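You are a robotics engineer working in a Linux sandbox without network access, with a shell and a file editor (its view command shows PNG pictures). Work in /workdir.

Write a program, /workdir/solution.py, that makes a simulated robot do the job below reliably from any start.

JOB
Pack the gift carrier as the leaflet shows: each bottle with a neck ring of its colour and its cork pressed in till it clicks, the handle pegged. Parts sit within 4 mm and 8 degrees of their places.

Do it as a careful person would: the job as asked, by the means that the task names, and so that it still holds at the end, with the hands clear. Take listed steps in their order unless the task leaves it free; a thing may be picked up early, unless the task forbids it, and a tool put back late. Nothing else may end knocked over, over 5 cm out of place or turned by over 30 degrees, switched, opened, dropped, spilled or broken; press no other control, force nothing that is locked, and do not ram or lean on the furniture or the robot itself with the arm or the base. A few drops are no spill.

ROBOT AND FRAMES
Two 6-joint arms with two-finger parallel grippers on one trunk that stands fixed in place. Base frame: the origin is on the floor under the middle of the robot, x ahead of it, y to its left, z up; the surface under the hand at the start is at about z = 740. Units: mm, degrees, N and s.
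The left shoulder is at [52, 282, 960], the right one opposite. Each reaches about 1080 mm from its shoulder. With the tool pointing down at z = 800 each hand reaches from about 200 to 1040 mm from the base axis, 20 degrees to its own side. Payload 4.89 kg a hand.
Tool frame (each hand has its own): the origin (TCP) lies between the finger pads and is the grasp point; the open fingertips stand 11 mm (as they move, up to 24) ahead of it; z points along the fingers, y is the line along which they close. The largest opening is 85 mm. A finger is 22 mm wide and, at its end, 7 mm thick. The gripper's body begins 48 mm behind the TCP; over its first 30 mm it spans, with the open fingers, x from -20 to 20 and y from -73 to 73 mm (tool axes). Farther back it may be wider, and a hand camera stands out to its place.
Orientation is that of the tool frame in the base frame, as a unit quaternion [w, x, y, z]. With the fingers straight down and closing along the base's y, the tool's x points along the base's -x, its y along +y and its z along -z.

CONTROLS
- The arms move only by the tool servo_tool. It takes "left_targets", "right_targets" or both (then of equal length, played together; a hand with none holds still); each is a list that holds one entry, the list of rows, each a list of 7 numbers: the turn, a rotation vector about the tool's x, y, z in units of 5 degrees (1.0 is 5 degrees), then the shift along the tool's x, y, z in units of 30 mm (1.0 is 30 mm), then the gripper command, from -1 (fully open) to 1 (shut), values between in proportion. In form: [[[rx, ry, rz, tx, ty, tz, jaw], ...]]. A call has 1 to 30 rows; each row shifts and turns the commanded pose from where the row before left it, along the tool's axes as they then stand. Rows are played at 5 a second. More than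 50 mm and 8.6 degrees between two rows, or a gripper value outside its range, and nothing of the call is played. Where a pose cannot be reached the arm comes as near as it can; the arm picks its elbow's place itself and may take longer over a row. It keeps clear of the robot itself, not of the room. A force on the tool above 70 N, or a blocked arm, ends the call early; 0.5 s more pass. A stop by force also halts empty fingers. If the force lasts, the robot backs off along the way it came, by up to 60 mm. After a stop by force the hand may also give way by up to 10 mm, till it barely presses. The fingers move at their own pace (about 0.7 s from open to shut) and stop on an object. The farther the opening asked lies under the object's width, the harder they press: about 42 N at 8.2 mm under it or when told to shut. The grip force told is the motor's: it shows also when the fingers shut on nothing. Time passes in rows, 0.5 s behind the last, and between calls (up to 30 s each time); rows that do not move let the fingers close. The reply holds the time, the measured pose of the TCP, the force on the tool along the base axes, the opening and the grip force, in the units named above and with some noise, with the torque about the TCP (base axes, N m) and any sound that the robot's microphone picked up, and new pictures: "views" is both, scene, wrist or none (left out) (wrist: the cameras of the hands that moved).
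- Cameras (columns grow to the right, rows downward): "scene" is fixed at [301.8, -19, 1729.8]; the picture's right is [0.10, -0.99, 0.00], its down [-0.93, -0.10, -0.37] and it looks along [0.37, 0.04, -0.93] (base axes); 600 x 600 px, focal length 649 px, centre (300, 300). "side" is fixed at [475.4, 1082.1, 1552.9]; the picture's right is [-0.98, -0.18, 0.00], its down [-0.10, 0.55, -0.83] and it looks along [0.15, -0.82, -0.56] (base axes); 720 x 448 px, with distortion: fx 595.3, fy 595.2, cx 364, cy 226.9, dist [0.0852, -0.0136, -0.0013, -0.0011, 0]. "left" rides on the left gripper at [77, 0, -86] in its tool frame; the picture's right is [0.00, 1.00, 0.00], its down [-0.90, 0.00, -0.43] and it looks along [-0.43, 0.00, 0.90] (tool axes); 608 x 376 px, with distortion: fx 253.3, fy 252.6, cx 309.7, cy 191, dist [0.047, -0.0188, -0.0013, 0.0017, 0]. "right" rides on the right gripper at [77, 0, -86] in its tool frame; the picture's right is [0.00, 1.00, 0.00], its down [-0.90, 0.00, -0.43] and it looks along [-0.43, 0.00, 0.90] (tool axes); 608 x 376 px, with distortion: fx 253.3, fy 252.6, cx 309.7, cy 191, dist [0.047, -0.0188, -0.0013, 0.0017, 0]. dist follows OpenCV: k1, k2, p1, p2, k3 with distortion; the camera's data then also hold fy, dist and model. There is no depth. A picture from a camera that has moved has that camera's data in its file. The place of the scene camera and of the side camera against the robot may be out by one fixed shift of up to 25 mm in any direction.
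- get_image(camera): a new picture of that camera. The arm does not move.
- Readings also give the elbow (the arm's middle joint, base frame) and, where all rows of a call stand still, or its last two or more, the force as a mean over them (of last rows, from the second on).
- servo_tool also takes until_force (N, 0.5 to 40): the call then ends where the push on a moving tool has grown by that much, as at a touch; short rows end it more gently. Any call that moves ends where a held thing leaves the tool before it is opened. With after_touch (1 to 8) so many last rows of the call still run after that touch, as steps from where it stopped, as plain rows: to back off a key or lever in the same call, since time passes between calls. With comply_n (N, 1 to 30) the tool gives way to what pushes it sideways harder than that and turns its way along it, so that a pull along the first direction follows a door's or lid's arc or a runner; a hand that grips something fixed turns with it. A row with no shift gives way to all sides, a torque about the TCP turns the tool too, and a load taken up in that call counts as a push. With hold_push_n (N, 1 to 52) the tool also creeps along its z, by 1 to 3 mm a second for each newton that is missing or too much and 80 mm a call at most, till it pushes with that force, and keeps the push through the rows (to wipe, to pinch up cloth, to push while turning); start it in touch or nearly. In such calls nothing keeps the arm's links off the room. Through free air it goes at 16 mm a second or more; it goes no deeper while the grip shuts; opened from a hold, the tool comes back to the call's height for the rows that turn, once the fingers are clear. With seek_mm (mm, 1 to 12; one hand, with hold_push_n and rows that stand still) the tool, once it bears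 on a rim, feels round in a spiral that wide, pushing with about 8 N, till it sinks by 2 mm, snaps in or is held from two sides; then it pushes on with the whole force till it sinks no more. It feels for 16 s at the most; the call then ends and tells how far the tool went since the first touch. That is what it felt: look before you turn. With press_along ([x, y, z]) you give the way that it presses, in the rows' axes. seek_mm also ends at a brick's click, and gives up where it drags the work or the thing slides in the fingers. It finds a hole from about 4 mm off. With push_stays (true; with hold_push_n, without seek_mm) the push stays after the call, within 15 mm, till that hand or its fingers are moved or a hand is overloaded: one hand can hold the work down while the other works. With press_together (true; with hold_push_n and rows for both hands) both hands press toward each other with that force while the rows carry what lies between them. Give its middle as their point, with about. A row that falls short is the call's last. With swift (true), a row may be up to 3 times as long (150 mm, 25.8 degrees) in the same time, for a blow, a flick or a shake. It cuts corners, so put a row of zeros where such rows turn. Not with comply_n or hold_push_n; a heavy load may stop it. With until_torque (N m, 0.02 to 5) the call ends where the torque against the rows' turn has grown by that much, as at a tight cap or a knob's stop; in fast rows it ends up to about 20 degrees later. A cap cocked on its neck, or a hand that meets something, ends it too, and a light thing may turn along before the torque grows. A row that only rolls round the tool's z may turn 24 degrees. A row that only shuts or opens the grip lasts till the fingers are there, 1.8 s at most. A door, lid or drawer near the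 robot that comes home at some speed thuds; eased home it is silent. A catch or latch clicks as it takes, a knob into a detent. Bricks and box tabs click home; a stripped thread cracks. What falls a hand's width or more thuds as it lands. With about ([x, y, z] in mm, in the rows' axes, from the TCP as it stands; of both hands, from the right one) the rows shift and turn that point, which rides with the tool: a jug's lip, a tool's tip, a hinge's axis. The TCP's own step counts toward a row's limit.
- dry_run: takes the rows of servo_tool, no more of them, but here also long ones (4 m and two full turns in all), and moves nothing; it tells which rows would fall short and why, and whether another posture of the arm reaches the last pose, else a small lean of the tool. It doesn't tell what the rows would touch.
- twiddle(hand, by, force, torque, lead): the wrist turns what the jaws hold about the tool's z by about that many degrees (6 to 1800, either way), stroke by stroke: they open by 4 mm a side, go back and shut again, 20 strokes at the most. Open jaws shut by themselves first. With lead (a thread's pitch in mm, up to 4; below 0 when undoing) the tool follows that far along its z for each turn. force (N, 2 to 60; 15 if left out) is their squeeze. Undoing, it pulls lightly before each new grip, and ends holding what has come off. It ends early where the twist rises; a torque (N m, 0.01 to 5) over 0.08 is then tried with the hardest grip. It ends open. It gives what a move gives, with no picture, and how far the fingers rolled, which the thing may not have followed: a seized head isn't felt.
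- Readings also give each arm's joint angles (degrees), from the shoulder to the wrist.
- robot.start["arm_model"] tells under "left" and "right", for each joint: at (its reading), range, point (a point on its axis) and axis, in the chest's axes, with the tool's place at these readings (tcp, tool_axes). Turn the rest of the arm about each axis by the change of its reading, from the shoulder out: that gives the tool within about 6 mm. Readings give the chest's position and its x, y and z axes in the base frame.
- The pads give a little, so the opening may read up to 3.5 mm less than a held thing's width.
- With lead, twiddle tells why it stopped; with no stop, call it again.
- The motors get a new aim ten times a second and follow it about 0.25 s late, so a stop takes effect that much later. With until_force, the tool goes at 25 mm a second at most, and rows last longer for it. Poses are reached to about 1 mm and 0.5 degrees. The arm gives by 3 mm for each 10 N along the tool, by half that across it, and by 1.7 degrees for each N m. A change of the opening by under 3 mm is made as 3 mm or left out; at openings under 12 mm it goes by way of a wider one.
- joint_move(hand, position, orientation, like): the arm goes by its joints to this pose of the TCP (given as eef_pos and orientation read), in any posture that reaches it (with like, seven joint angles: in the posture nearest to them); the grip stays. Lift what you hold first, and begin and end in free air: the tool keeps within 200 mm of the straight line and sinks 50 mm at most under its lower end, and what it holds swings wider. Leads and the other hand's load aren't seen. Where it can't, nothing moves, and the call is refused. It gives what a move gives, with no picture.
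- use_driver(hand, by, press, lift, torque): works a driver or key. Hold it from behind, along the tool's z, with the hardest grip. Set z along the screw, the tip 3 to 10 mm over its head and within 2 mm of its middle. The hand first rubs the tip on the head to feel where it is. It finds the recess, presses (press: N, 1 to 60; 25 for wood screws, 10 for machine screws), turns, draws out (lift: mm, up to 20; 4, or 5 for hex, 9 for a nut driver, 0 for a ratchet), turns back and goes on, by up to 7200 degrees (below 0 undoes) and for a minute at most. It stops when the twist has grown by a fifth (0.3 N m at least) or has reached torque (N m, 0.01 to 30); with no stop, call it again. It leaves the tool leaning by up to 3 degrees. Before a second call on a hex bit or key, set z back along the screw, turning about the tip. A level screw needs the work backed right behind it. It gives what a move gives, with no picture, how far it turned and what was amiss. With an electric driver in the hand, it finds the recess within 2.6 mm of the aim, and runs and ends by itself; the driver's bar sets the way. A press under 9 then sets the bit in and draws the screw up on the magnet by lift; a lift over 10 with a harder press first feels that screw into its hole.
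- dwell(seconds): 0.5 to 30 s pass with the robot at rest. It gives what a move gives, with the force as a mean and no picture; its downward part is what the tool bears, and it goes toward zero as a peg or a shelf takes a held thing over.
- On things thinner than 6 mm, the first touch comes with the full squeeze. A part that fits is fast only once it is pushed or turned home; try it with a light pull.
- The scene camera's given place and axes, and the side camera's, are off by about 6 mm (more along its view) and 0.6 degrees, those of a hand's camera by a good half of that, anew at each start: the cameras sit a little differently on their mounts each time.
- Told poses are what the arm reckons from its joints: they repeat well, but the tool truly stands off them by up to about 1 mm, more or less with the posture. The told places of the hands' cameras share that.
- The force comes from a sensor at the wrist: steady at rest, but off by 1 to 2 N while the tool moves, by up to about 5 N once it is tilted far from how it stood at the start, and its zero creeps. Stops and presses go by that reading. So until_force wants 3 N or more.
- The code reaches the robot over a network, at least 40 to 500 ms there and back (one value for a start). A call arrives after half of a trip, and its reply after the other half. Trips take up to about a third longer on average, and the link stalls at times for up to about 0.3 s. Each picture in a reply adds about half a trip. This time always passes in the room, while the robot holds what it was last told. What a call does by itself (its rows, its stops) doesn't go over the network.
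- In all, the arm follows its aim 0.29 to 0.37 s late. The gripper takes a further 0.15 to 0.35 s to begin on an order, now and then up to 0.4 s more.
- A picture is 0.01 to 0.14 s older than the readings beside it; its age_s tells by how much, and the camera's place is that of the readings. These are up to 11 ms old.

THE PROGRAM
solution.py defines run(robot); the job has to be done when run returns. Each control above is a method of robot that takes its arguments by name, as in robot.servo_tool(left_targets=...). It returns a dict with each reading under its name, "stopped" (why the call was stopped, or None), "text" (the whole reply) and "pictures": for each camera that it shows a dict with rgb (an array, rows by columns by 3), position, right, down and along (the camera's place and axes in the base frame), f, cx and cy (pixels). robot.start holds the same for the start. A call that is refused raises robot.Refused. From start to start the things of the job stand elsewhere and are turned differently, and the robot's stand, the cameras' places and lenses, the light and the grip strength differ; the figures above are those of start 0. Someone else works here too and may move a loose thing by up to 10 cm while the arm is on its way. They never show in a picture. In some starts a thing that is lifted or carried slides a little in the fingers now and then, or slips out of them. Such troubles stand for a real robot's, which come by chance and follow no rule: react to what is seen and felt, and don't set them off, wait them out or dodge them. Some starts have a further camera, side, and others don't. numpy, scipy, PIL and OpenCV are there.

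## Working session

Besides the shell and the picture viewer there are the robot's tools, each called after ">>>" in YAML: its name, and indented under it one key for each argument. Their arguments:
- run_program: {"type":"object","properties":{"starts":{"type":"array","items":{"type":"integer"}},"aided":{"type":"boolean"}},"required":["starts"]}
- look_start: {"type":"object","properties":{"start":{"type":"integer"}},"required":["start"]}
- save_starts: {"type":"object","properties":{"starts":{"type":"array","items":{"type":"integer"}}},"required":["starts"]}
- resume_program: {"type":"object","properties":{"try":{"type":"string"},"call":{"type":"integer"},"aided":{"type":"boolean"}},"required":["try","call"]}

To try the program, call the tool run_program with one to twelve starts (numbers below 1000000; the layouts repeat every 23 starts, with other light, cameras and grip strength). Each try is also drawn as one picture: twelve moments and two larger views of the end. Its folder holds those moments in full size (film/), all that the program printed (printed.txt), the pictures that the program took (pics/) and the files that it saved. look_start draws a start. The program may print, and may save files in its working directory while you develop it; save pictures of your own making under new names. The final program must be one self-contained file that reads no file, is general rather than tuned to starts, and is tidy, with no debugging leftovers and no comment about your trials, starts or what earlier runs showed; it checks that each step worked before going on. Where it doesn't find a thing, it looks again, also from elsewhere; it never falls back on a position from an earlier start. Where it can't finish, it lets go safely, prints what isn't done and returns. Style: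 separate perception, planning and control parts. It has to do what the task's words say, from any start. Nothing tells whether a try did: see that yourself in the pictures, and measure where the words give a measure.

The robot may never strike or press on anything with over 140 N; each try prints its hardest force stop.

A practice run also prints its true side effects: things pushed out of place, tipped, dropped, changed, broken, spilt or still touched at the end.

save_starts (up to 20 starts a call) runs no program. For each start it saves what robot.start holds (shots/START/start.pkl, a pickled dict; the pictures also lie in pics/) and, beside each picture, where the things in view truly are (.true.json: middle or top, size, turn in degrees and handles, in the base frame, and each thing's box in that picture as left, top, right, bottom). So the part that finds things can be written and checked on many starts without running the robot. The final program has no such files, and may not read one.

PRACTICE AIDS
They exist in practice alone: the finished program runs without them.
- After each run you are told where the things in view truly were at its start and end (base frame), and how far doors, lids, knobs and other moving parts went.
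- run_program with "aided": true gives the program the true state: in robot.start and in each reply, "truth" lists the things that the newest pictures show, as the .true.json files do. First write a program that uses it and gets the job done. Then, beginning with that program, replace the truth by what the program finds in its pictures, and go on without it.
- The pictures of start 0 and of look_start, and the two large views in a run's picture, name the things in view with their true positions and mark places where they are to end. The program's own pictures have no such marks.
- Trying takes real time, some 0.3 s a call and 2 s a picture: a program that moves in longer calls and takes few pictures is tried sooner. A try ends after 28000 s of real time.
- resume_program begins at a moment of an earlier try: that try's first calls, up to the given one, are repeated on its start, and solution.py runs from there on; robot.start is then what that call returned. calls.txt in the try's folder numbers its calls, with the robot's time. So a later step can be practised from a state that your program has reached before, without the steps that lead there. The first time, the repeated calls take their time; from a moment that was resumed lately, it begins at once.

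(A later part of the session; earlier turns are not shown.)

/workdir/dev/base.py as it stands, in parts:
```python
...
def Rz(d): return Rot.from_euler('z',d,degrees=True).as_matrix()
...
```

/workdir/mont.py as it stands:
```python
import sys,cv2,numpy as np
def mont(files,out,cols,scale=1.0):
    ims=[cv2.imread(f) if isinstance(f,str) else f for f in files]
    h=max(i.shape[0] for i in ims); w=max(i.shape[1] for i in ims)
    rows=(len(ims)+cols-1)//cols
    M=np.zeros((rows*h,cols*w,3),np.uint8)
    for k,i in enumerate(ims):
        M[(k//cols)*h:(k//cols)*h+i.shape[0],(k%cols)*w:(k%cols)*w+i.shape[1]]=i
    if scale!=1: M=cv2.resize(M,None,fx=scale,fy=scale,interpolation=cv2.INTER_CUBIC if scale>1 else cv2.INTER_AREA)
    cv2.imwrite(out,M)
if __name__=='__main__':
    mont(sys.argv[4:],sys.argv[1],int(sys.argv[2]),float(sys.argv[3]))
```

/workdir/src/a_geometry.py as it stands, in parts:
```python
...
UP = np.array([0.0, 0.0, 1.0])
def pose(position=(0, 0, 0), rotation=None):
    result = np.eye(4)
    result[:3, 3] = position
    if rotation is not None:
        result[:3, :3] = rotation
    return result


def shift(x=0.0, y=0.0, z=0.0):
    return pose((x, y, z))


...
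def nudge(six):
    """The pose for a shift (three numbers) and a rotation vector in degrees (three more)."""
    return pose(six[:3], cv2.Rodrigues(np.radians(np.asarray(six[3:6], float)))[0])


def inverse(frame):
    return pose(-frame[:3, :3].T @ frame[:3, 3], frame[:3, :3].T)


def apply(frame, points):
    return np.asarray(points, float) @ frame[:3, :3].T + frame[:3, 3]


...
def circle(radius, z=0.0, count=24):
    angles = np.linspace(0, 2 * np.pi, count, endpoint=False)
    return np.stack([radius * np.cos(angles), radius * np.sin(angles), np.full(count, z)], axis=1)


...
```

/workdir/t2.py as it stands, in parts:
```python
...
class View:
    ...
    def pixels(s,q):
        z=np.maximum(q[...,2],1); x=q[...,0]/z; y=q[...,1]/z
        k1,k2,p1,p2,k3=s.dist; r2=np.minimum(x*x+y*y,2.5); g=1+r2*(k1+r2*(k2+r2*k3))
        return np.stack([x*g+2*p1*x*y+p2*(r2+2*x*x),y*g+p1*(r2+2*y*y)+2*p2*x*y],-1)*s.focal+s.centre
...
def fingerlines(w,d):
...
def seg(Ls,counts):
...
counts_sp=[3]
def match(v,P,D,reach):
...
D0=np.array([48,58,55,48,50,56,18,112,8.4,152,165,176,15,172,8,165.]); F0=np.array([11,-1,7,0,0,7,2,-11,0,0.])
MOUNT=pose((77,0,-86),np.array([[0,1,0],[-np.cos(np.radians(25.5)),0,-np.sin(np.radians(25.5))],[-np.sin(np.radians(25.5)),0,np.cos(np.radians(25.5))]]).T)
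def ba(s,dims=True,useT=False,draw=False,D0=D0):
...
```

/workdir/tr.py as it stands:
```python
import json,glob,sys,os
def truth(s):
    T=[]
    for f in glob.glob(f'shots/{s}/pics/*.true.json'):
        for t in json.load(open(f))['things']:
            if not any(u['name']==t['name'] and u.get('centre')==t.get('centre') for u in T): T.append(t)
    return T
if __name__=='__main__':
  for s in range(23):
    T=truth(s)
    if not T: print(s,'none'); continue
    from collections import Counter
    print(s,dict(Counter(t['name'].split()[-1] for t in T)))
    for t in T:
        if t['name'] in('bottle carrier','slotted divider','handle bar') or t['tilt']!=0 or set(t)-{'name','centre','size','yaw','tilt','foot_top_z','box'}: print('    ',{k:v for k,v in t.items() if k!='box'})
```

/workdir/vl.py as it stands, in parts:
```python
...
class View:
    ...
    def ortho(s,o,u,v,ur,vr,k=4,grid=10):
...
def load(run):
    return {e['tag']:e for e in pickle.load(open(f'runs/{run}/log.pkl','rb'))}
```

View /workdir/v/a.png

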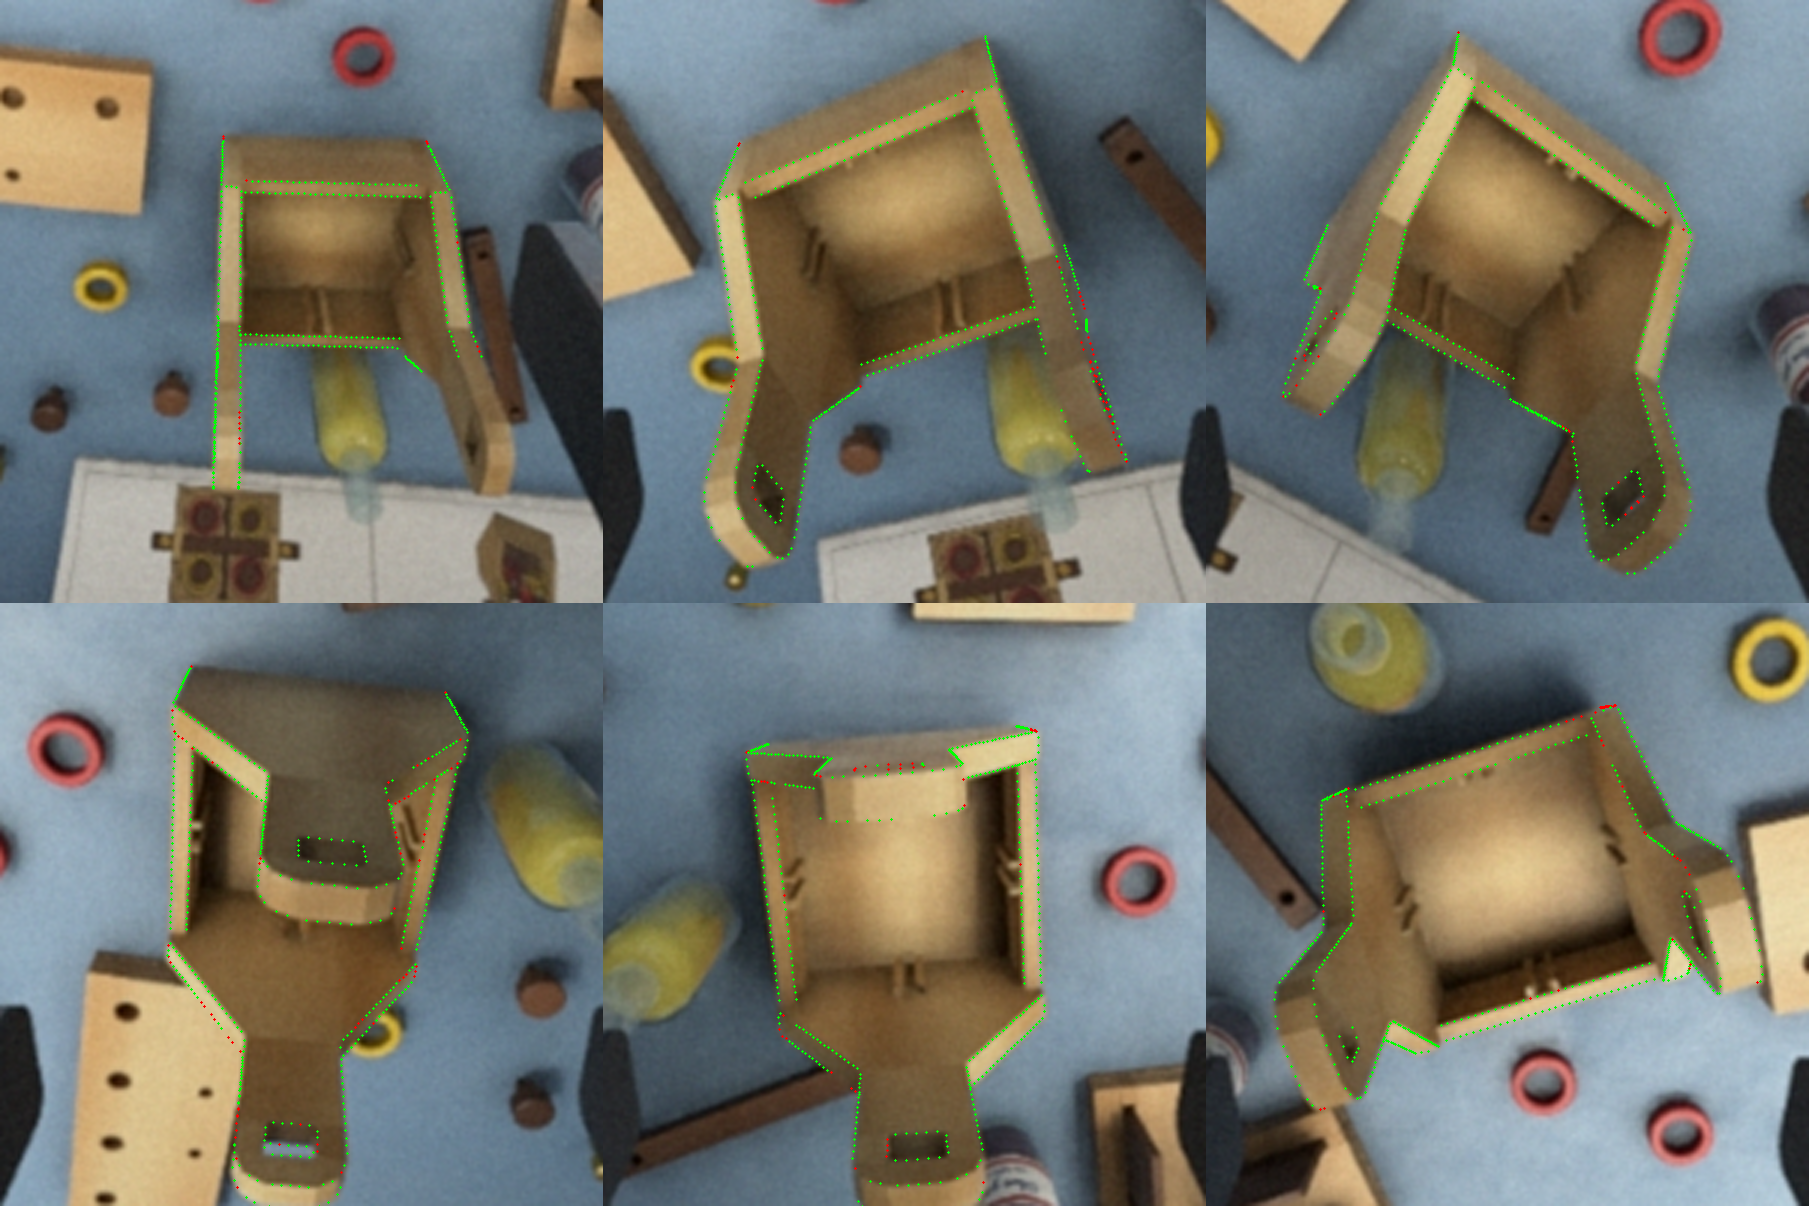

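```bash
cd /workdir; cat > t3.py <<'E'
import t2
from t2 import *
t2.OFF=-0.5
data=[]
for s in(0,2,3,7):
    x,vs=ba(s,dims=False,useT=True,D0=np.array([47.9,58,55,48,49.7,55.9,17.95,112.1,8.5,152.2,165,176,14.95,172,7.95,165.]))
    for h in(0,1):
        W=[v for v in vs if v.hand==h]
        if len(W)>=4: data.append((s,h,W[:4],MOUNT@nudge(x[6*h:6*h+6])))
t2.counts_sp[0]=1.0
o=[]
for s,h,W,m in data:
    d=F0.copy(); cn=[]; sig=np.array([1e-3,2,2,2,2,2,2,1e-3,1e-3,2]+[1,1,1]); z=np.zeros(13); 
    sig[10]=sig[12]=1e-3
    def pts(z,w): 
        P,D,ids=seg(fingerlines(w.width,F0+z[:10]),cn); A=inverse(m)@shift(*z[10:]); return apply(A,P),D@A[:3,:3].T,ids
    for reach in(4,3,2,1.5,1.5):
        H=np.diag(1/sig**2); g=-z/sig**2; R=[]
        for w in W:
            P,D,ids=pts(z,w); ok,tg,nn,wt=match(w,P,D,reach); f=lambda z:((w.pixels(pts(z,w)[0])-tg)*nn).sum(1)[ok]
            r=f(z); J=np.stack([(f(z+.01*e)-r)/.01 for e in np.eye(13)],1); Wt=wt[ok]/(1+(r/(reach/3))**2)**2; H+=J.T@(J*Wt[:,None]); g-=J.T@(Wt*r); R.append(r)
        z=z+np.linalg.solve(H,g)
    print(s,h,W[0].width,F0+z[:10],z[10:],np.median(np.abs(np.concatenate(R))).round(2))
    if len(o)<2:
        w=W[0]; k=4; im=cv2.resize(w.rgb[220:330,140:490,::-1],None,fx=k,fy=k,interpolation=cv2.INTER_CUBIC); im=cv2.LUT(im,(255*(np.arange(256)/255)**.6).astype(np.uint8))
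        for u in w.pixels(pts(z,w)[0]): cv2.circle(im,(int((u[0]-140+.5)*k),int((u[1]-220+.5)*k)),1,(0,0,255),-1)
        o.append(im)
mont(o,'v/a.png',1)
E
python3 t3.py
```

```text
0 17 med 0.139 L [-1.48  0.19  1.87  0.25  0.2  -0.14] R [-0.09  0.74  2.23  0.29 -0.09  0.05] C [-0.05 -0.02 -0.   -0.39] jit [0.2  0.13 0.1  0.01 0.02 0.01]
2 9 med 0.099 L [ 0.35  1.   -0.64 -0.02  0.3  -0.  ] R [-1.99  0.49 -1.46  0.    0.12 -0.2 ] C [-0.16  0.27 -0.   -0.11] jit [0.04 0.07 0.07 0.01 0.01 0.01]
3 9 med 0.111 L [ 0.94 -1.44 -7.12 -0.08  0.08 -0.04] R [0. 0. 0. 0. 0. 0.] C [ 0.05  0.21 -0.   -0.1 ] jit [0.14 0.11 0.1  0.02 0.02 0.01]
7 16 med 0.161 L [ 0.61 -0.64  5.28  0.18  0.06  0.23] R [ 0.61  2.7  -0.19  0.42  0.21 -0.45] C [-0.07  0.13 -0.    0.24] jit [0.12 0.14 0.11 0.01 0.01 0.01]
0 0 85.3 [ 11.    -2.92   6.45   0.15   0.54   6.74   1.54 -11.     0.     0.62] [-0.   -0.06 -0.  ] 0.08
0 1 85.3 [ 11.    -0.81   5.96   0.     0.19   6.55   1.44 -11.     0.     0.13] [-0.   -0.01  0.  ] 0.06
2 0 85.1 [ 11.    -0.28   6.57   0.11  -0.12   6.65   1.54 -11.     0.    -0.11] [ 0.   -0.09  0.  ] 0.06
3 0 85.2 [ 11.    -0.9    6.53  -0.01  -0.29   6.51   1.45 -11.     0.    -0.32] [-0.    0.03 -0.  ] 0.05
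7 0 85.2 [ 11.    -1.65   6.28   0.25  -0.17   6.8    1.5  -11.     0.    -0.13] [-0.   -0.15 -0.  ] 0.1
7 1 85.2 [ 11.    -3.07   6.47   0.1    0.34   6.66   1.54 -11.     0.     0.33] [-0.    0.23 -0.  ] 0.07
```

View /workdir/v/a.png

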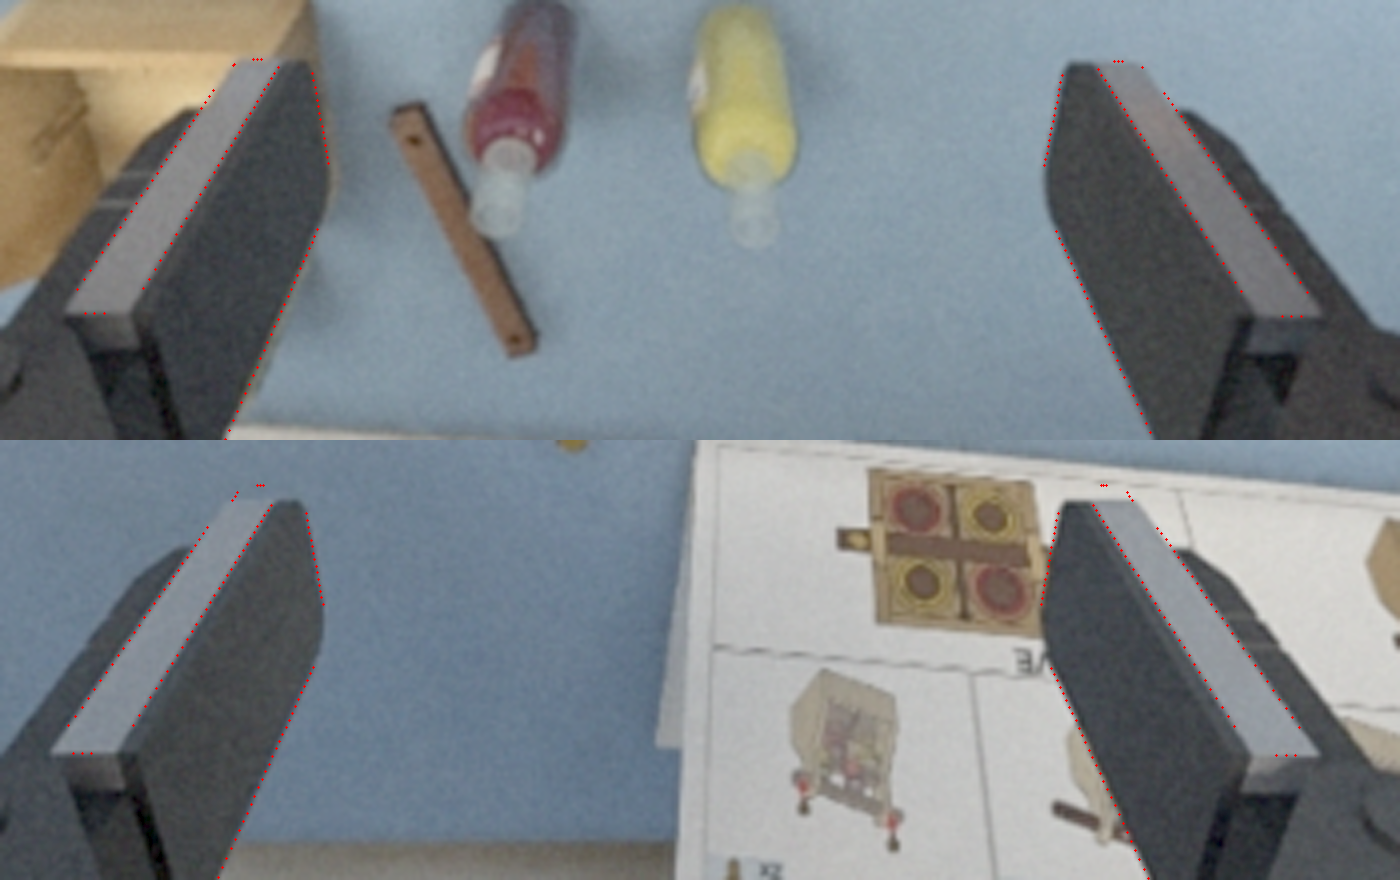

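```bash
cd /workdir; cat > t4.py <<'E'
from t2 import *
o=[]
for s,idx in((4,(2,3,7,8)),(3,(1,2,9,10))):
    V=pickle.load(open(f'runs/007_start{s}/views.pkl','rb'))
    S=[v for v in V if v['tag']=='survey']
    for i in ((2,3,7) if s==4 else (1,2,8)): o.append(S[i]['pic']['rgb'][...,::-1])
mont(o,'v/a.png',3)
from tr import truth
from collections import defaultdict
F=defaultdict(list)
for s in range(40):
    T=truth(s)
    if not T: continue
    d=pickle.load(open(f'shots/{s}/start.pkl','rb'))
    for h in('left','right'):
        v=View(d['pictures'][h]); L=np.log(v.smooth+8); m=(L[:230,:,2]-L[:230,:,0]>0.12); ref=np.median(L[:230][m],0)
        F['table'].append([ref[0]-ref[2],ref[0]-ref[1],ref[1],0]); 
        for t in T:
            c=np.array(t['centre']); n=t['name']; P=None
            if 'cork' in n: P=[c+[0,0,13]]
            if 'peg' in n: P=[c+[0,0,12]]
            if 'bar' in n: P=[c+[0,0,6]]
            if 'bottle' in n and 'carrier' not in n: P=[c+[0,0,10]]
            if 'carrier' in n: P=[c+[0,0,-70]]
            if 'ring' in n: P=c+circle(13,6,8)
            if P is None: continue
            u=v.pixels(apply(inverse(v.told),P))
            if not(5<u[:,0].min() and u[:,0].max()<600 and 5<u[:,1].min() and u[:,1].max()<225): continue
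            q=L[u[:,1].round().astype(int),u[:,0].round().astype(int)]-ref; q=q[np.argmax(q[:,0]-q[:,2])]
            if 'ring' in n: n+=' red' if (q[0]-q[1])/(q[0]-q[2])>.5 else ' yellow'
            F[n].append([q[0]-q[2],q[0]-q[1],q[1],(q[0]-q[1])/(q[0]-q[2])])
for n,a in F.items():
    a=np.array(a); print(n.ljust(26),len(a),*[np.percentile(a[:,k],[10,50,90]) for k in range(4)])
E
python3 t4.py
```

```text
table                      56 [-0.35 -0.28 -0.21] [-0.2  -0.16 -0.12] [4.92 5.12 5.29] [0. 0. 0.]
bottle carrier             20 [0.7  0.82 0.92] [0.29 0.34 0.38] [-0.27 -0.05  0.12] [0.4  0.41 0.43]
neck ring red              63 [1.09 1.21 1.36] [1.01 1.12 1.29] [-1.61 -0.95 -0.71] [0.89 0.92 0.97]
small sloe gin bottle      27 [0.34 0.52 0.77] [0.24 0.49 0.72] [-1.14 -0.74 -0.26] [0.69 0.92 1.14]
small elderflower bottle   29 [0.58 0.87 0.98] [0.14 0.21 0.23] [0.04 0.13 0.29] [0.23 0.24 0.26]
neck ring yellow           56 [1.03 1.39 1.94] [0.26 0.33 0.41] [-0.65 -0.08  0.27] [0.2  0.22 0.25]
handle bar                 5 [0.46 0.76 0.82] [0.31 0.45 0.47] [-0.99 -0.96 -0.76] [0.57 0.6  0.7 ]
brass peg                  47 [0.26 1.03 1.31] [0.11 0.32 0.41] [-0.53 -0.23  0.03] [0.28 0.31 0.4 ]
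cork stopper               44 [0.66 0.81 0.91] [0.41 0.45 0.5 ] [-0.79 -0.55 -0.31] [0.55 0.57 0.61]
```

View /workdir/v/a.png

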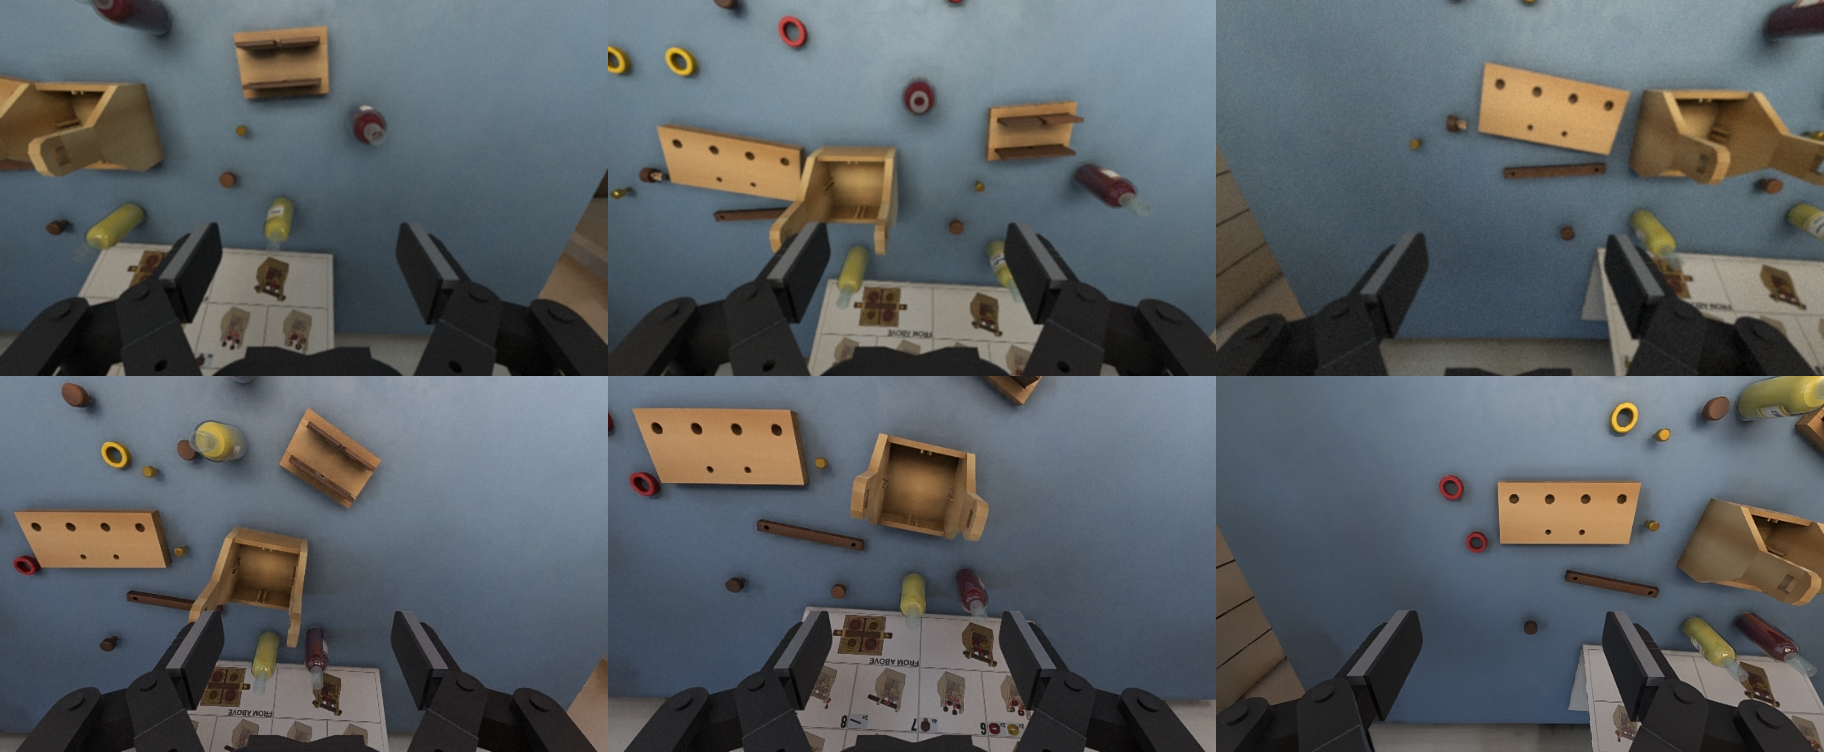

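```bash
cd /workdir; cat > t5.py <<'E'
import t2
from t2 import *
import vl
t2.OFF=-0.5
CAL={('0','left'):[-1.48,0.19,1.87,0.25,0.2,-0.14],('0','right'):[-0.09,0.74,2.23,0.29,-0.09,0.05]}
def V(pic,hand,tcp=None):
    v=View(pic); T=v.told
    if tcp is not None: T=pose(tcp,(T@inverse(MOUNT))[:3,:3])@MOUNT
    elif hand=='left': T=T@inverse(MOUNT)@shift(0,0,-1.2)@MOUNT
    T=T@nudge(np.array(CAL['0',hand])); 
    p=dict(pic); p.update(position=T[:3,3],right=T[:3,0],down=T[:3,1],along=T[:3,2],cx=pic['cx']-.5,cy=pic['cy']-.5); return vl.View(p)
A=[V(v['pic'],v['hand'],v['st'][v['hand']+'_eef_pos']) for v in pickle.load(open('runs/007_start0/views.pkl','rb'))]
L3=[V(e['pic'],'left') for e in pickle.load(open('runs/003_start0/log.pkl','rb'))]
ez=UP
if __name__=='__main__':
    R=vl.Rz(-88)
    o=[L3[4].ortho([650,-90,758],vl.Rz(-95)[:,0],vl.Rz(-95)[:,1],(-120,120),(-70,70),3),L3[10].ortho([589,284,758],R[:,0],R[:,1],(-70,70),(-50,50),4.2),
       L3[0].ortho([950,150,740],[0,-1,0],[1,0,0],(-260,260),(-100,180),1.4,20),L3[8].ortho([589,284,758],R[:,0],R[:,1],(-70,70),(-50,50),4.2)]
    mont(o,'v/a.png',2)
E
python3 t5.py
```

```text
(no output)
```

View /workdir/v/a.png

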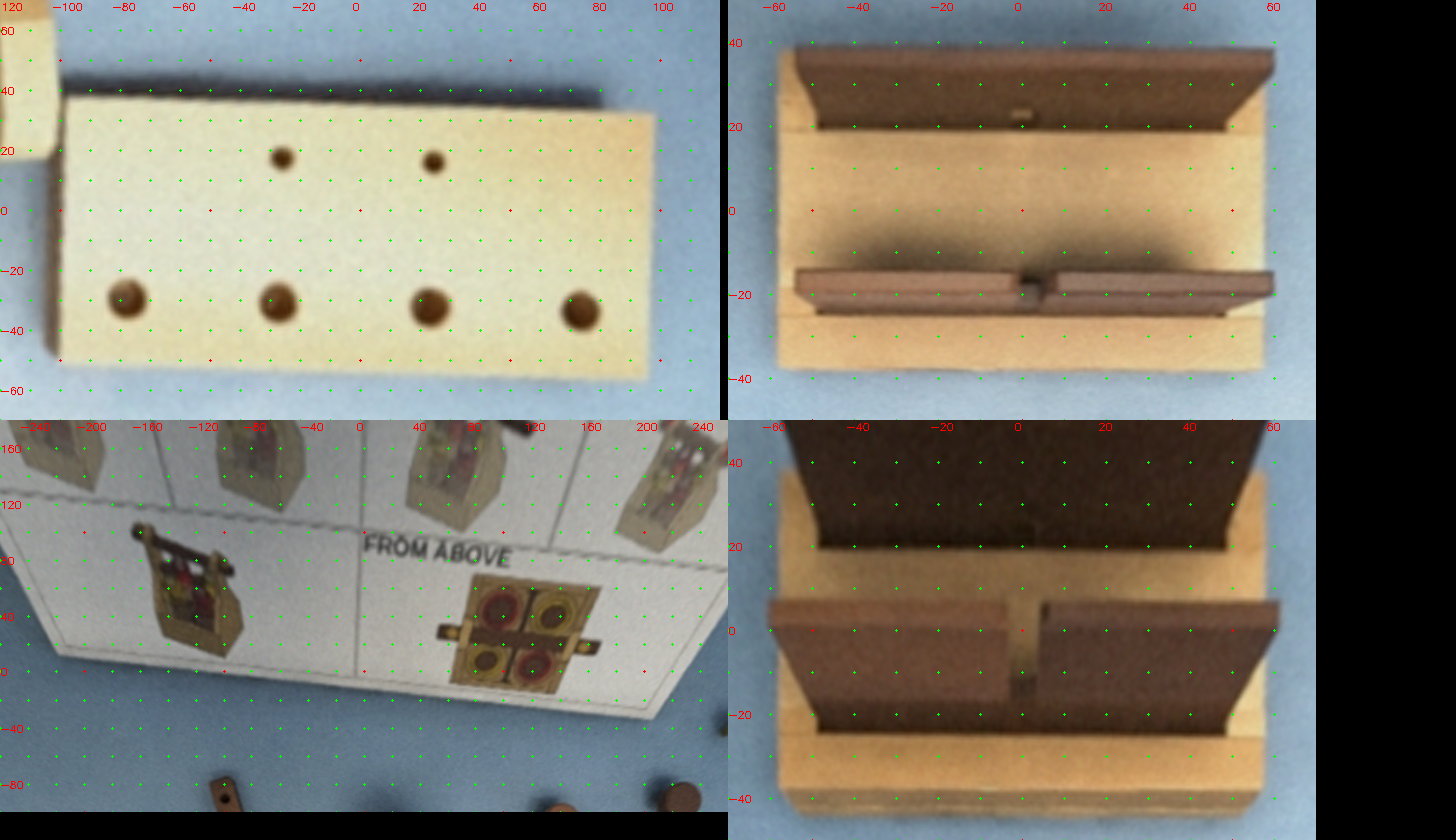

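```bash
cd /workdir && ls -la . src dev runs && cat src/a_geometry.py
```

```text
.:
total 76
drwxr-xr-x  9 agent agent 4096 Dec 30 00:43 .
drwxr-xr-x 22 root  root  4096 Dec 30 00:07 ..
drwxr-xr-x  2 agent agent 4096 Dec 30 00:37 dev
-rw-r--r--  1 agent agent  621 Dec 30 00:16 mont.py
drwxr-xr-x  2 agent agent 4096 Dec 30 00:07 pics
drwxr-xr-x 12 agent agent 4096 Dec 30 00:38 runs
drwxr-xr-x 42 agent agent 4096 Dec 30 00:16 shots
-rw-r--r--  1 agent agent 3904 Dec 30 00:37 solution.py
drwxr-xr-x  2 agent agent 4096 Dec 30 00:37 src
drwxr-xr-x  3 agent agent 4096 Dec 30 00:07 start0
-rw-r--r--  1 agent agent  726 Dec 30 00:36 t1.py
-rw-r--r--  1 agent agent 7392 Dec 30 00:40 t2.py
-rw-r--r--  1 agent agent 1471 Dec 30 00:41 t3.py
-rw-r--r--  1 agent agent 1619 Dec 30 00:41 t4.py
-rw-r--r--  1 agent agent 1079 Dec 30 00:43 t5.py
-rw-r--r--  1 agent agent  693 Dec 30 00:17 tr.py
drwxr-xr-x  2 agent agent 4096 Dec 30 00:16 v
-rw-r--r--  1 agent agent 1628 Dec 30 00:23 vl.py

dev:
total 32
drwxr-xr-x 2 agent agent 4096 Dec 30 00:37 .
drwxr-xr-x 9 agent agent 4096 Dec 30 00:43 ..
-rw-r--r-- 1 agent agent 2774 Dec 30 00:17 base.py
-rw-r--r-- 1 agent agent  866 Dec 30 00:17 e1.py
-rw-r--r-- 1 agent agent 1396 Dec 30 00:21 e2.py
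-rw-r--r-- 1 agent agent 1086 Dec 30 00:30 e3.py
-rw-r--r-- 1 agent agent  739 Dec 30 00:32 e4.py
-rw-r--r-- 1 agent agent 1130 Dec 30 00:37 e5.py

runs:
total 48
drwxr-xr-x 12 agent agent 4096 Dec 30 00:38 .
drwxr-xr-x  9 agent agent 4096 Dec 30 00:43 ..
drwxr-xr-x  4 agent agent 4096 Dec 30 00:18 003_start0
drwxr-xr-x  4 agent agent 4096 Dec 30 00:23 004_start0
drwxr-xr-x  4 agent agent 4096 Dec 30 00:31 005_start0
drwxr-xr-x  4 agent agent 4096 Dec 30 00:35 006_start0
drwxr-xr-x  4 agent agent 4096 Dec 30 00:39 007_start0
drwxr-xr-x  4 agent agent 4096 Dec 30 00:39 007_start2
drwxr-xr-x  4 agent agent 4096 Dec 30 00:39 007_start3
drwxr-xr-x  4 agent agent 4096 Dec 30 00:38 007_start4
drwxr-xr-x  4 agent agent 4096 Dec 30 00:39 007_start5
drwxr-xr-x  4 agent agent 4096 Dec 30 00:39 007_start7

src:
total 16
drwxr-xr-x 2 agent agent 4096 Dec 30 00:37 .
drwxr-xr-x 9 agent agent 4096 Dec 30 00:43 ..
-rw-r--r-- 1 agent agent 6347 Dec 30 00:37 a_geometry.py
"""Packs the gift carrier: two dividers, four bottles with rings and corks, the handle and its pegs.

Parts of this file: geometry, part models, perception, planning, control, and the job itself.
Units are mm, degrees and N. A pose is a 4 x 4 matrix; unless said otherwise it is in the base frame.
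"""
import itertools
from dataclasses import dataclass, field
from functools import lru_cache

import cv2
import numpy as np
from scipy import ndimage
from scipy.spatial import ConvexHull
from scipy.spatial.transform import Rotation

# ======================================================================================
# Geometry
# ======================================================================================

UP = np.array([0.0, 0.0, 1.0])


def pose(position=(0, 0, 0), rotation=None):
    result = np.eye(4)
    result[:3, 3] = position
    if rotation is not None:
        result[:3, :3] = rotation
    return result


def shift(x=0.0, y=0.0, z=0.0):
    return pose((x, y, z))


def turn(axis, degrees):
    i = "xyz".index(axis)
    j, k = (i + 1) % 3, (i + 2) % 3
    result = np.eye(4)
    result[j, j] = result[k, k] = np.cos(np.radians(degrees))
    result[k, j] = np.sin(np.radians(degrees))
    result[j, k] = -result[k, j]
    return result


def nudge(six):
    """The pose for a shift (three numbers) and a rotation vector in degrees (three more)."""
    return pose(six[:3], cv2.Rodrigues(np.radians(np.asarray(six[3:6], float)))[0])


def inverse(frame):
    return pose(-frame[:3, :3].T @ frame[:3, 3], frame[:3, :3].T)


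def apply(frame, points):
    return np.asarray(points, float) @ frame[:3, :3].T + frame[:3, 3]


def moved(frame, offset):
    return pose(frame[:3, 3] + offset, frame[:3, :3])


def rotation_vector(frame):
    return Rotation.from_matrix(frame[:3, :3]).as_rotvec(degrees=True)


def separation(a, b):
    """Distance and angle between two poses."""
    return np.linalg.norm(a[:3, 3] - b[:3, 3]), np.linalg.norm(rotation_vector(inverse(a) @ b))


def heading(vector):
    return float(np.degrees(np.arctan2(vector[1], vector[0])))


def wrap(degrees):
    return (degrees + 180.0) % 360.0 - 180.0


def unit(vectors):
    vectors = np.asarray(vectors, float)
    return vectors / np.maximum(np.linalg.norm(vectors, axis=-1, keepdims=True), 1e-9)


def circle(radius, z=0.0, count=24):
    angles = np.linspace(0, 2 * np.pi, count, endpoint=False)
    return np.stack([radius * np.cos(angles), radius * np.sin(angles), np.full(count, z)], axis=1)


class Convex:
    """A convex body, given by its corners."""

    def __init__(self, corners):
        self.corners = np.asarray(corners, float)
        planes = np.unique(ConvexHull(self.corners).equations.round(5), axis=0)
        self.normals, self.offsets = planes[:, :3], planes[:, 3]
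        self.middle = (self.corners.min(axis=0) + self.corners.max(axis=0)) / 2
        self.radius = np.linalg.norm(self.corners - self.middle, axis=1).max()

    def distance(self, points):
        """Never more than the true distance; below zero inside."""
        return (points @ self.normals.T + self.offsets).max(axis=-1)

    def hides(self, points, eye, margin=-0.35):
        """Which of the points lie behind the body, grown by the margin, as seen from the eye."""
        at_points = points @ self.normals.T + self.offsets - margin
        rate = (self.normals @ eye + self.offsets - margin) - at_points
        crossing = -at_points / np.where(np.abs(rate) < 1e-9, 1e-9, rate)
        enter = np.where(rate <= -1e-9, crossing, 0.0).max(axis=1)
        leave = np.where(rate > -1e-9, crossing, 1.0).min(axis=1)
        return np.maximum(enter, 0.0) < np.minimum(leave, 1.0)


def box(xs, ys, zs):
    return Convex(list(itertools.product(xs, ys, zs)))


def lathe(profile, count=16):
    return Convex(np.vstack([circle(radius, z, count) for radius, z in profile]))


def samples_along(lines, spacing, end_gap=1.0):
    """Points and directions along polylines, leaving out their corners."""
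    points, directions = [np.zeros((0, 3))], [np.zeros((0, 3))]
    for line in lines:
        line = np.asarray(line, float)
        for a, b in zip(line[:-1], line[1:]):
            span = np.linalg.norm(b - a) - 2 * end_gap
            count = max(1, int(round(span / spacing)))
            steps = end_gap + span * (np.arange(count) + 0.5) / count
            points.append(a + steps[:, None] * unit(b - a))
            directions.append(np.tile(unit(b - a), (count, 1)))
    return np.vstack(points), np.vstack(directions)


class Shape:
    """A rigid thing: convex bodies for sight and collision, and the edges that show in pictures.

    lines are straight edges; rims (radius, z) and flanks (radius, z from, z to) lie round the z axis.
    """

    def __init__(self, bodies, lines=(), rims=(), flanks=(), spacing=3.0):
        self.bodies, self.flanks, self.spacing = bodies, flanks, spacing
        self.corners = np.vstack([body.corners for body in bodies])
        self.middle = (self.corners.min(axis=0) + self.corners.max(axis=0)) / 2
        self.radius = np.linalg.norm(self.corners - self.middle, axis=1).max()
        self.points, self.directions = samples_along(lines, spacing)
        for radius, z in rims:
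            points = circle(radius, z, max(12, int(2 * np.pi * radius / spacing)))
            self.points = np.vstack([self.points, points])
            self.directions = np.vstack([self.directions, unit(np.cross(UP, points))])

    def hides(self, points, eye, margin=-0.35):
        return np.any([body.hides(points, eye, margin) for body in self.bodies], axis=0)

    def edges(self, eye):
        """The edge points, and their directions, that can be seen from the eye."""
        outlines = []
        for radius, low, high in self.flanks:
            if np.hypot(*eye[:2]) > 1.5 * radius:
                spread = np.arccos(radius / np.hypot(*eye[:2]))
                for angle in np.arctan2(eye[1], eye[0]) + np.array([-spread, spread]):
                    outlines.append([(radius * np.cos(angle), radius * np.sin(angle), z) for z in (low, high)])
        points, directions = samples_along(outlines, self.spacing, 0.0)
        points, directions = np.vstack([self.points, points]), np.vstack([self.directions, directions])
        seen = ~self.hides(points, eye)
        return points[seen], directions[seen]
```

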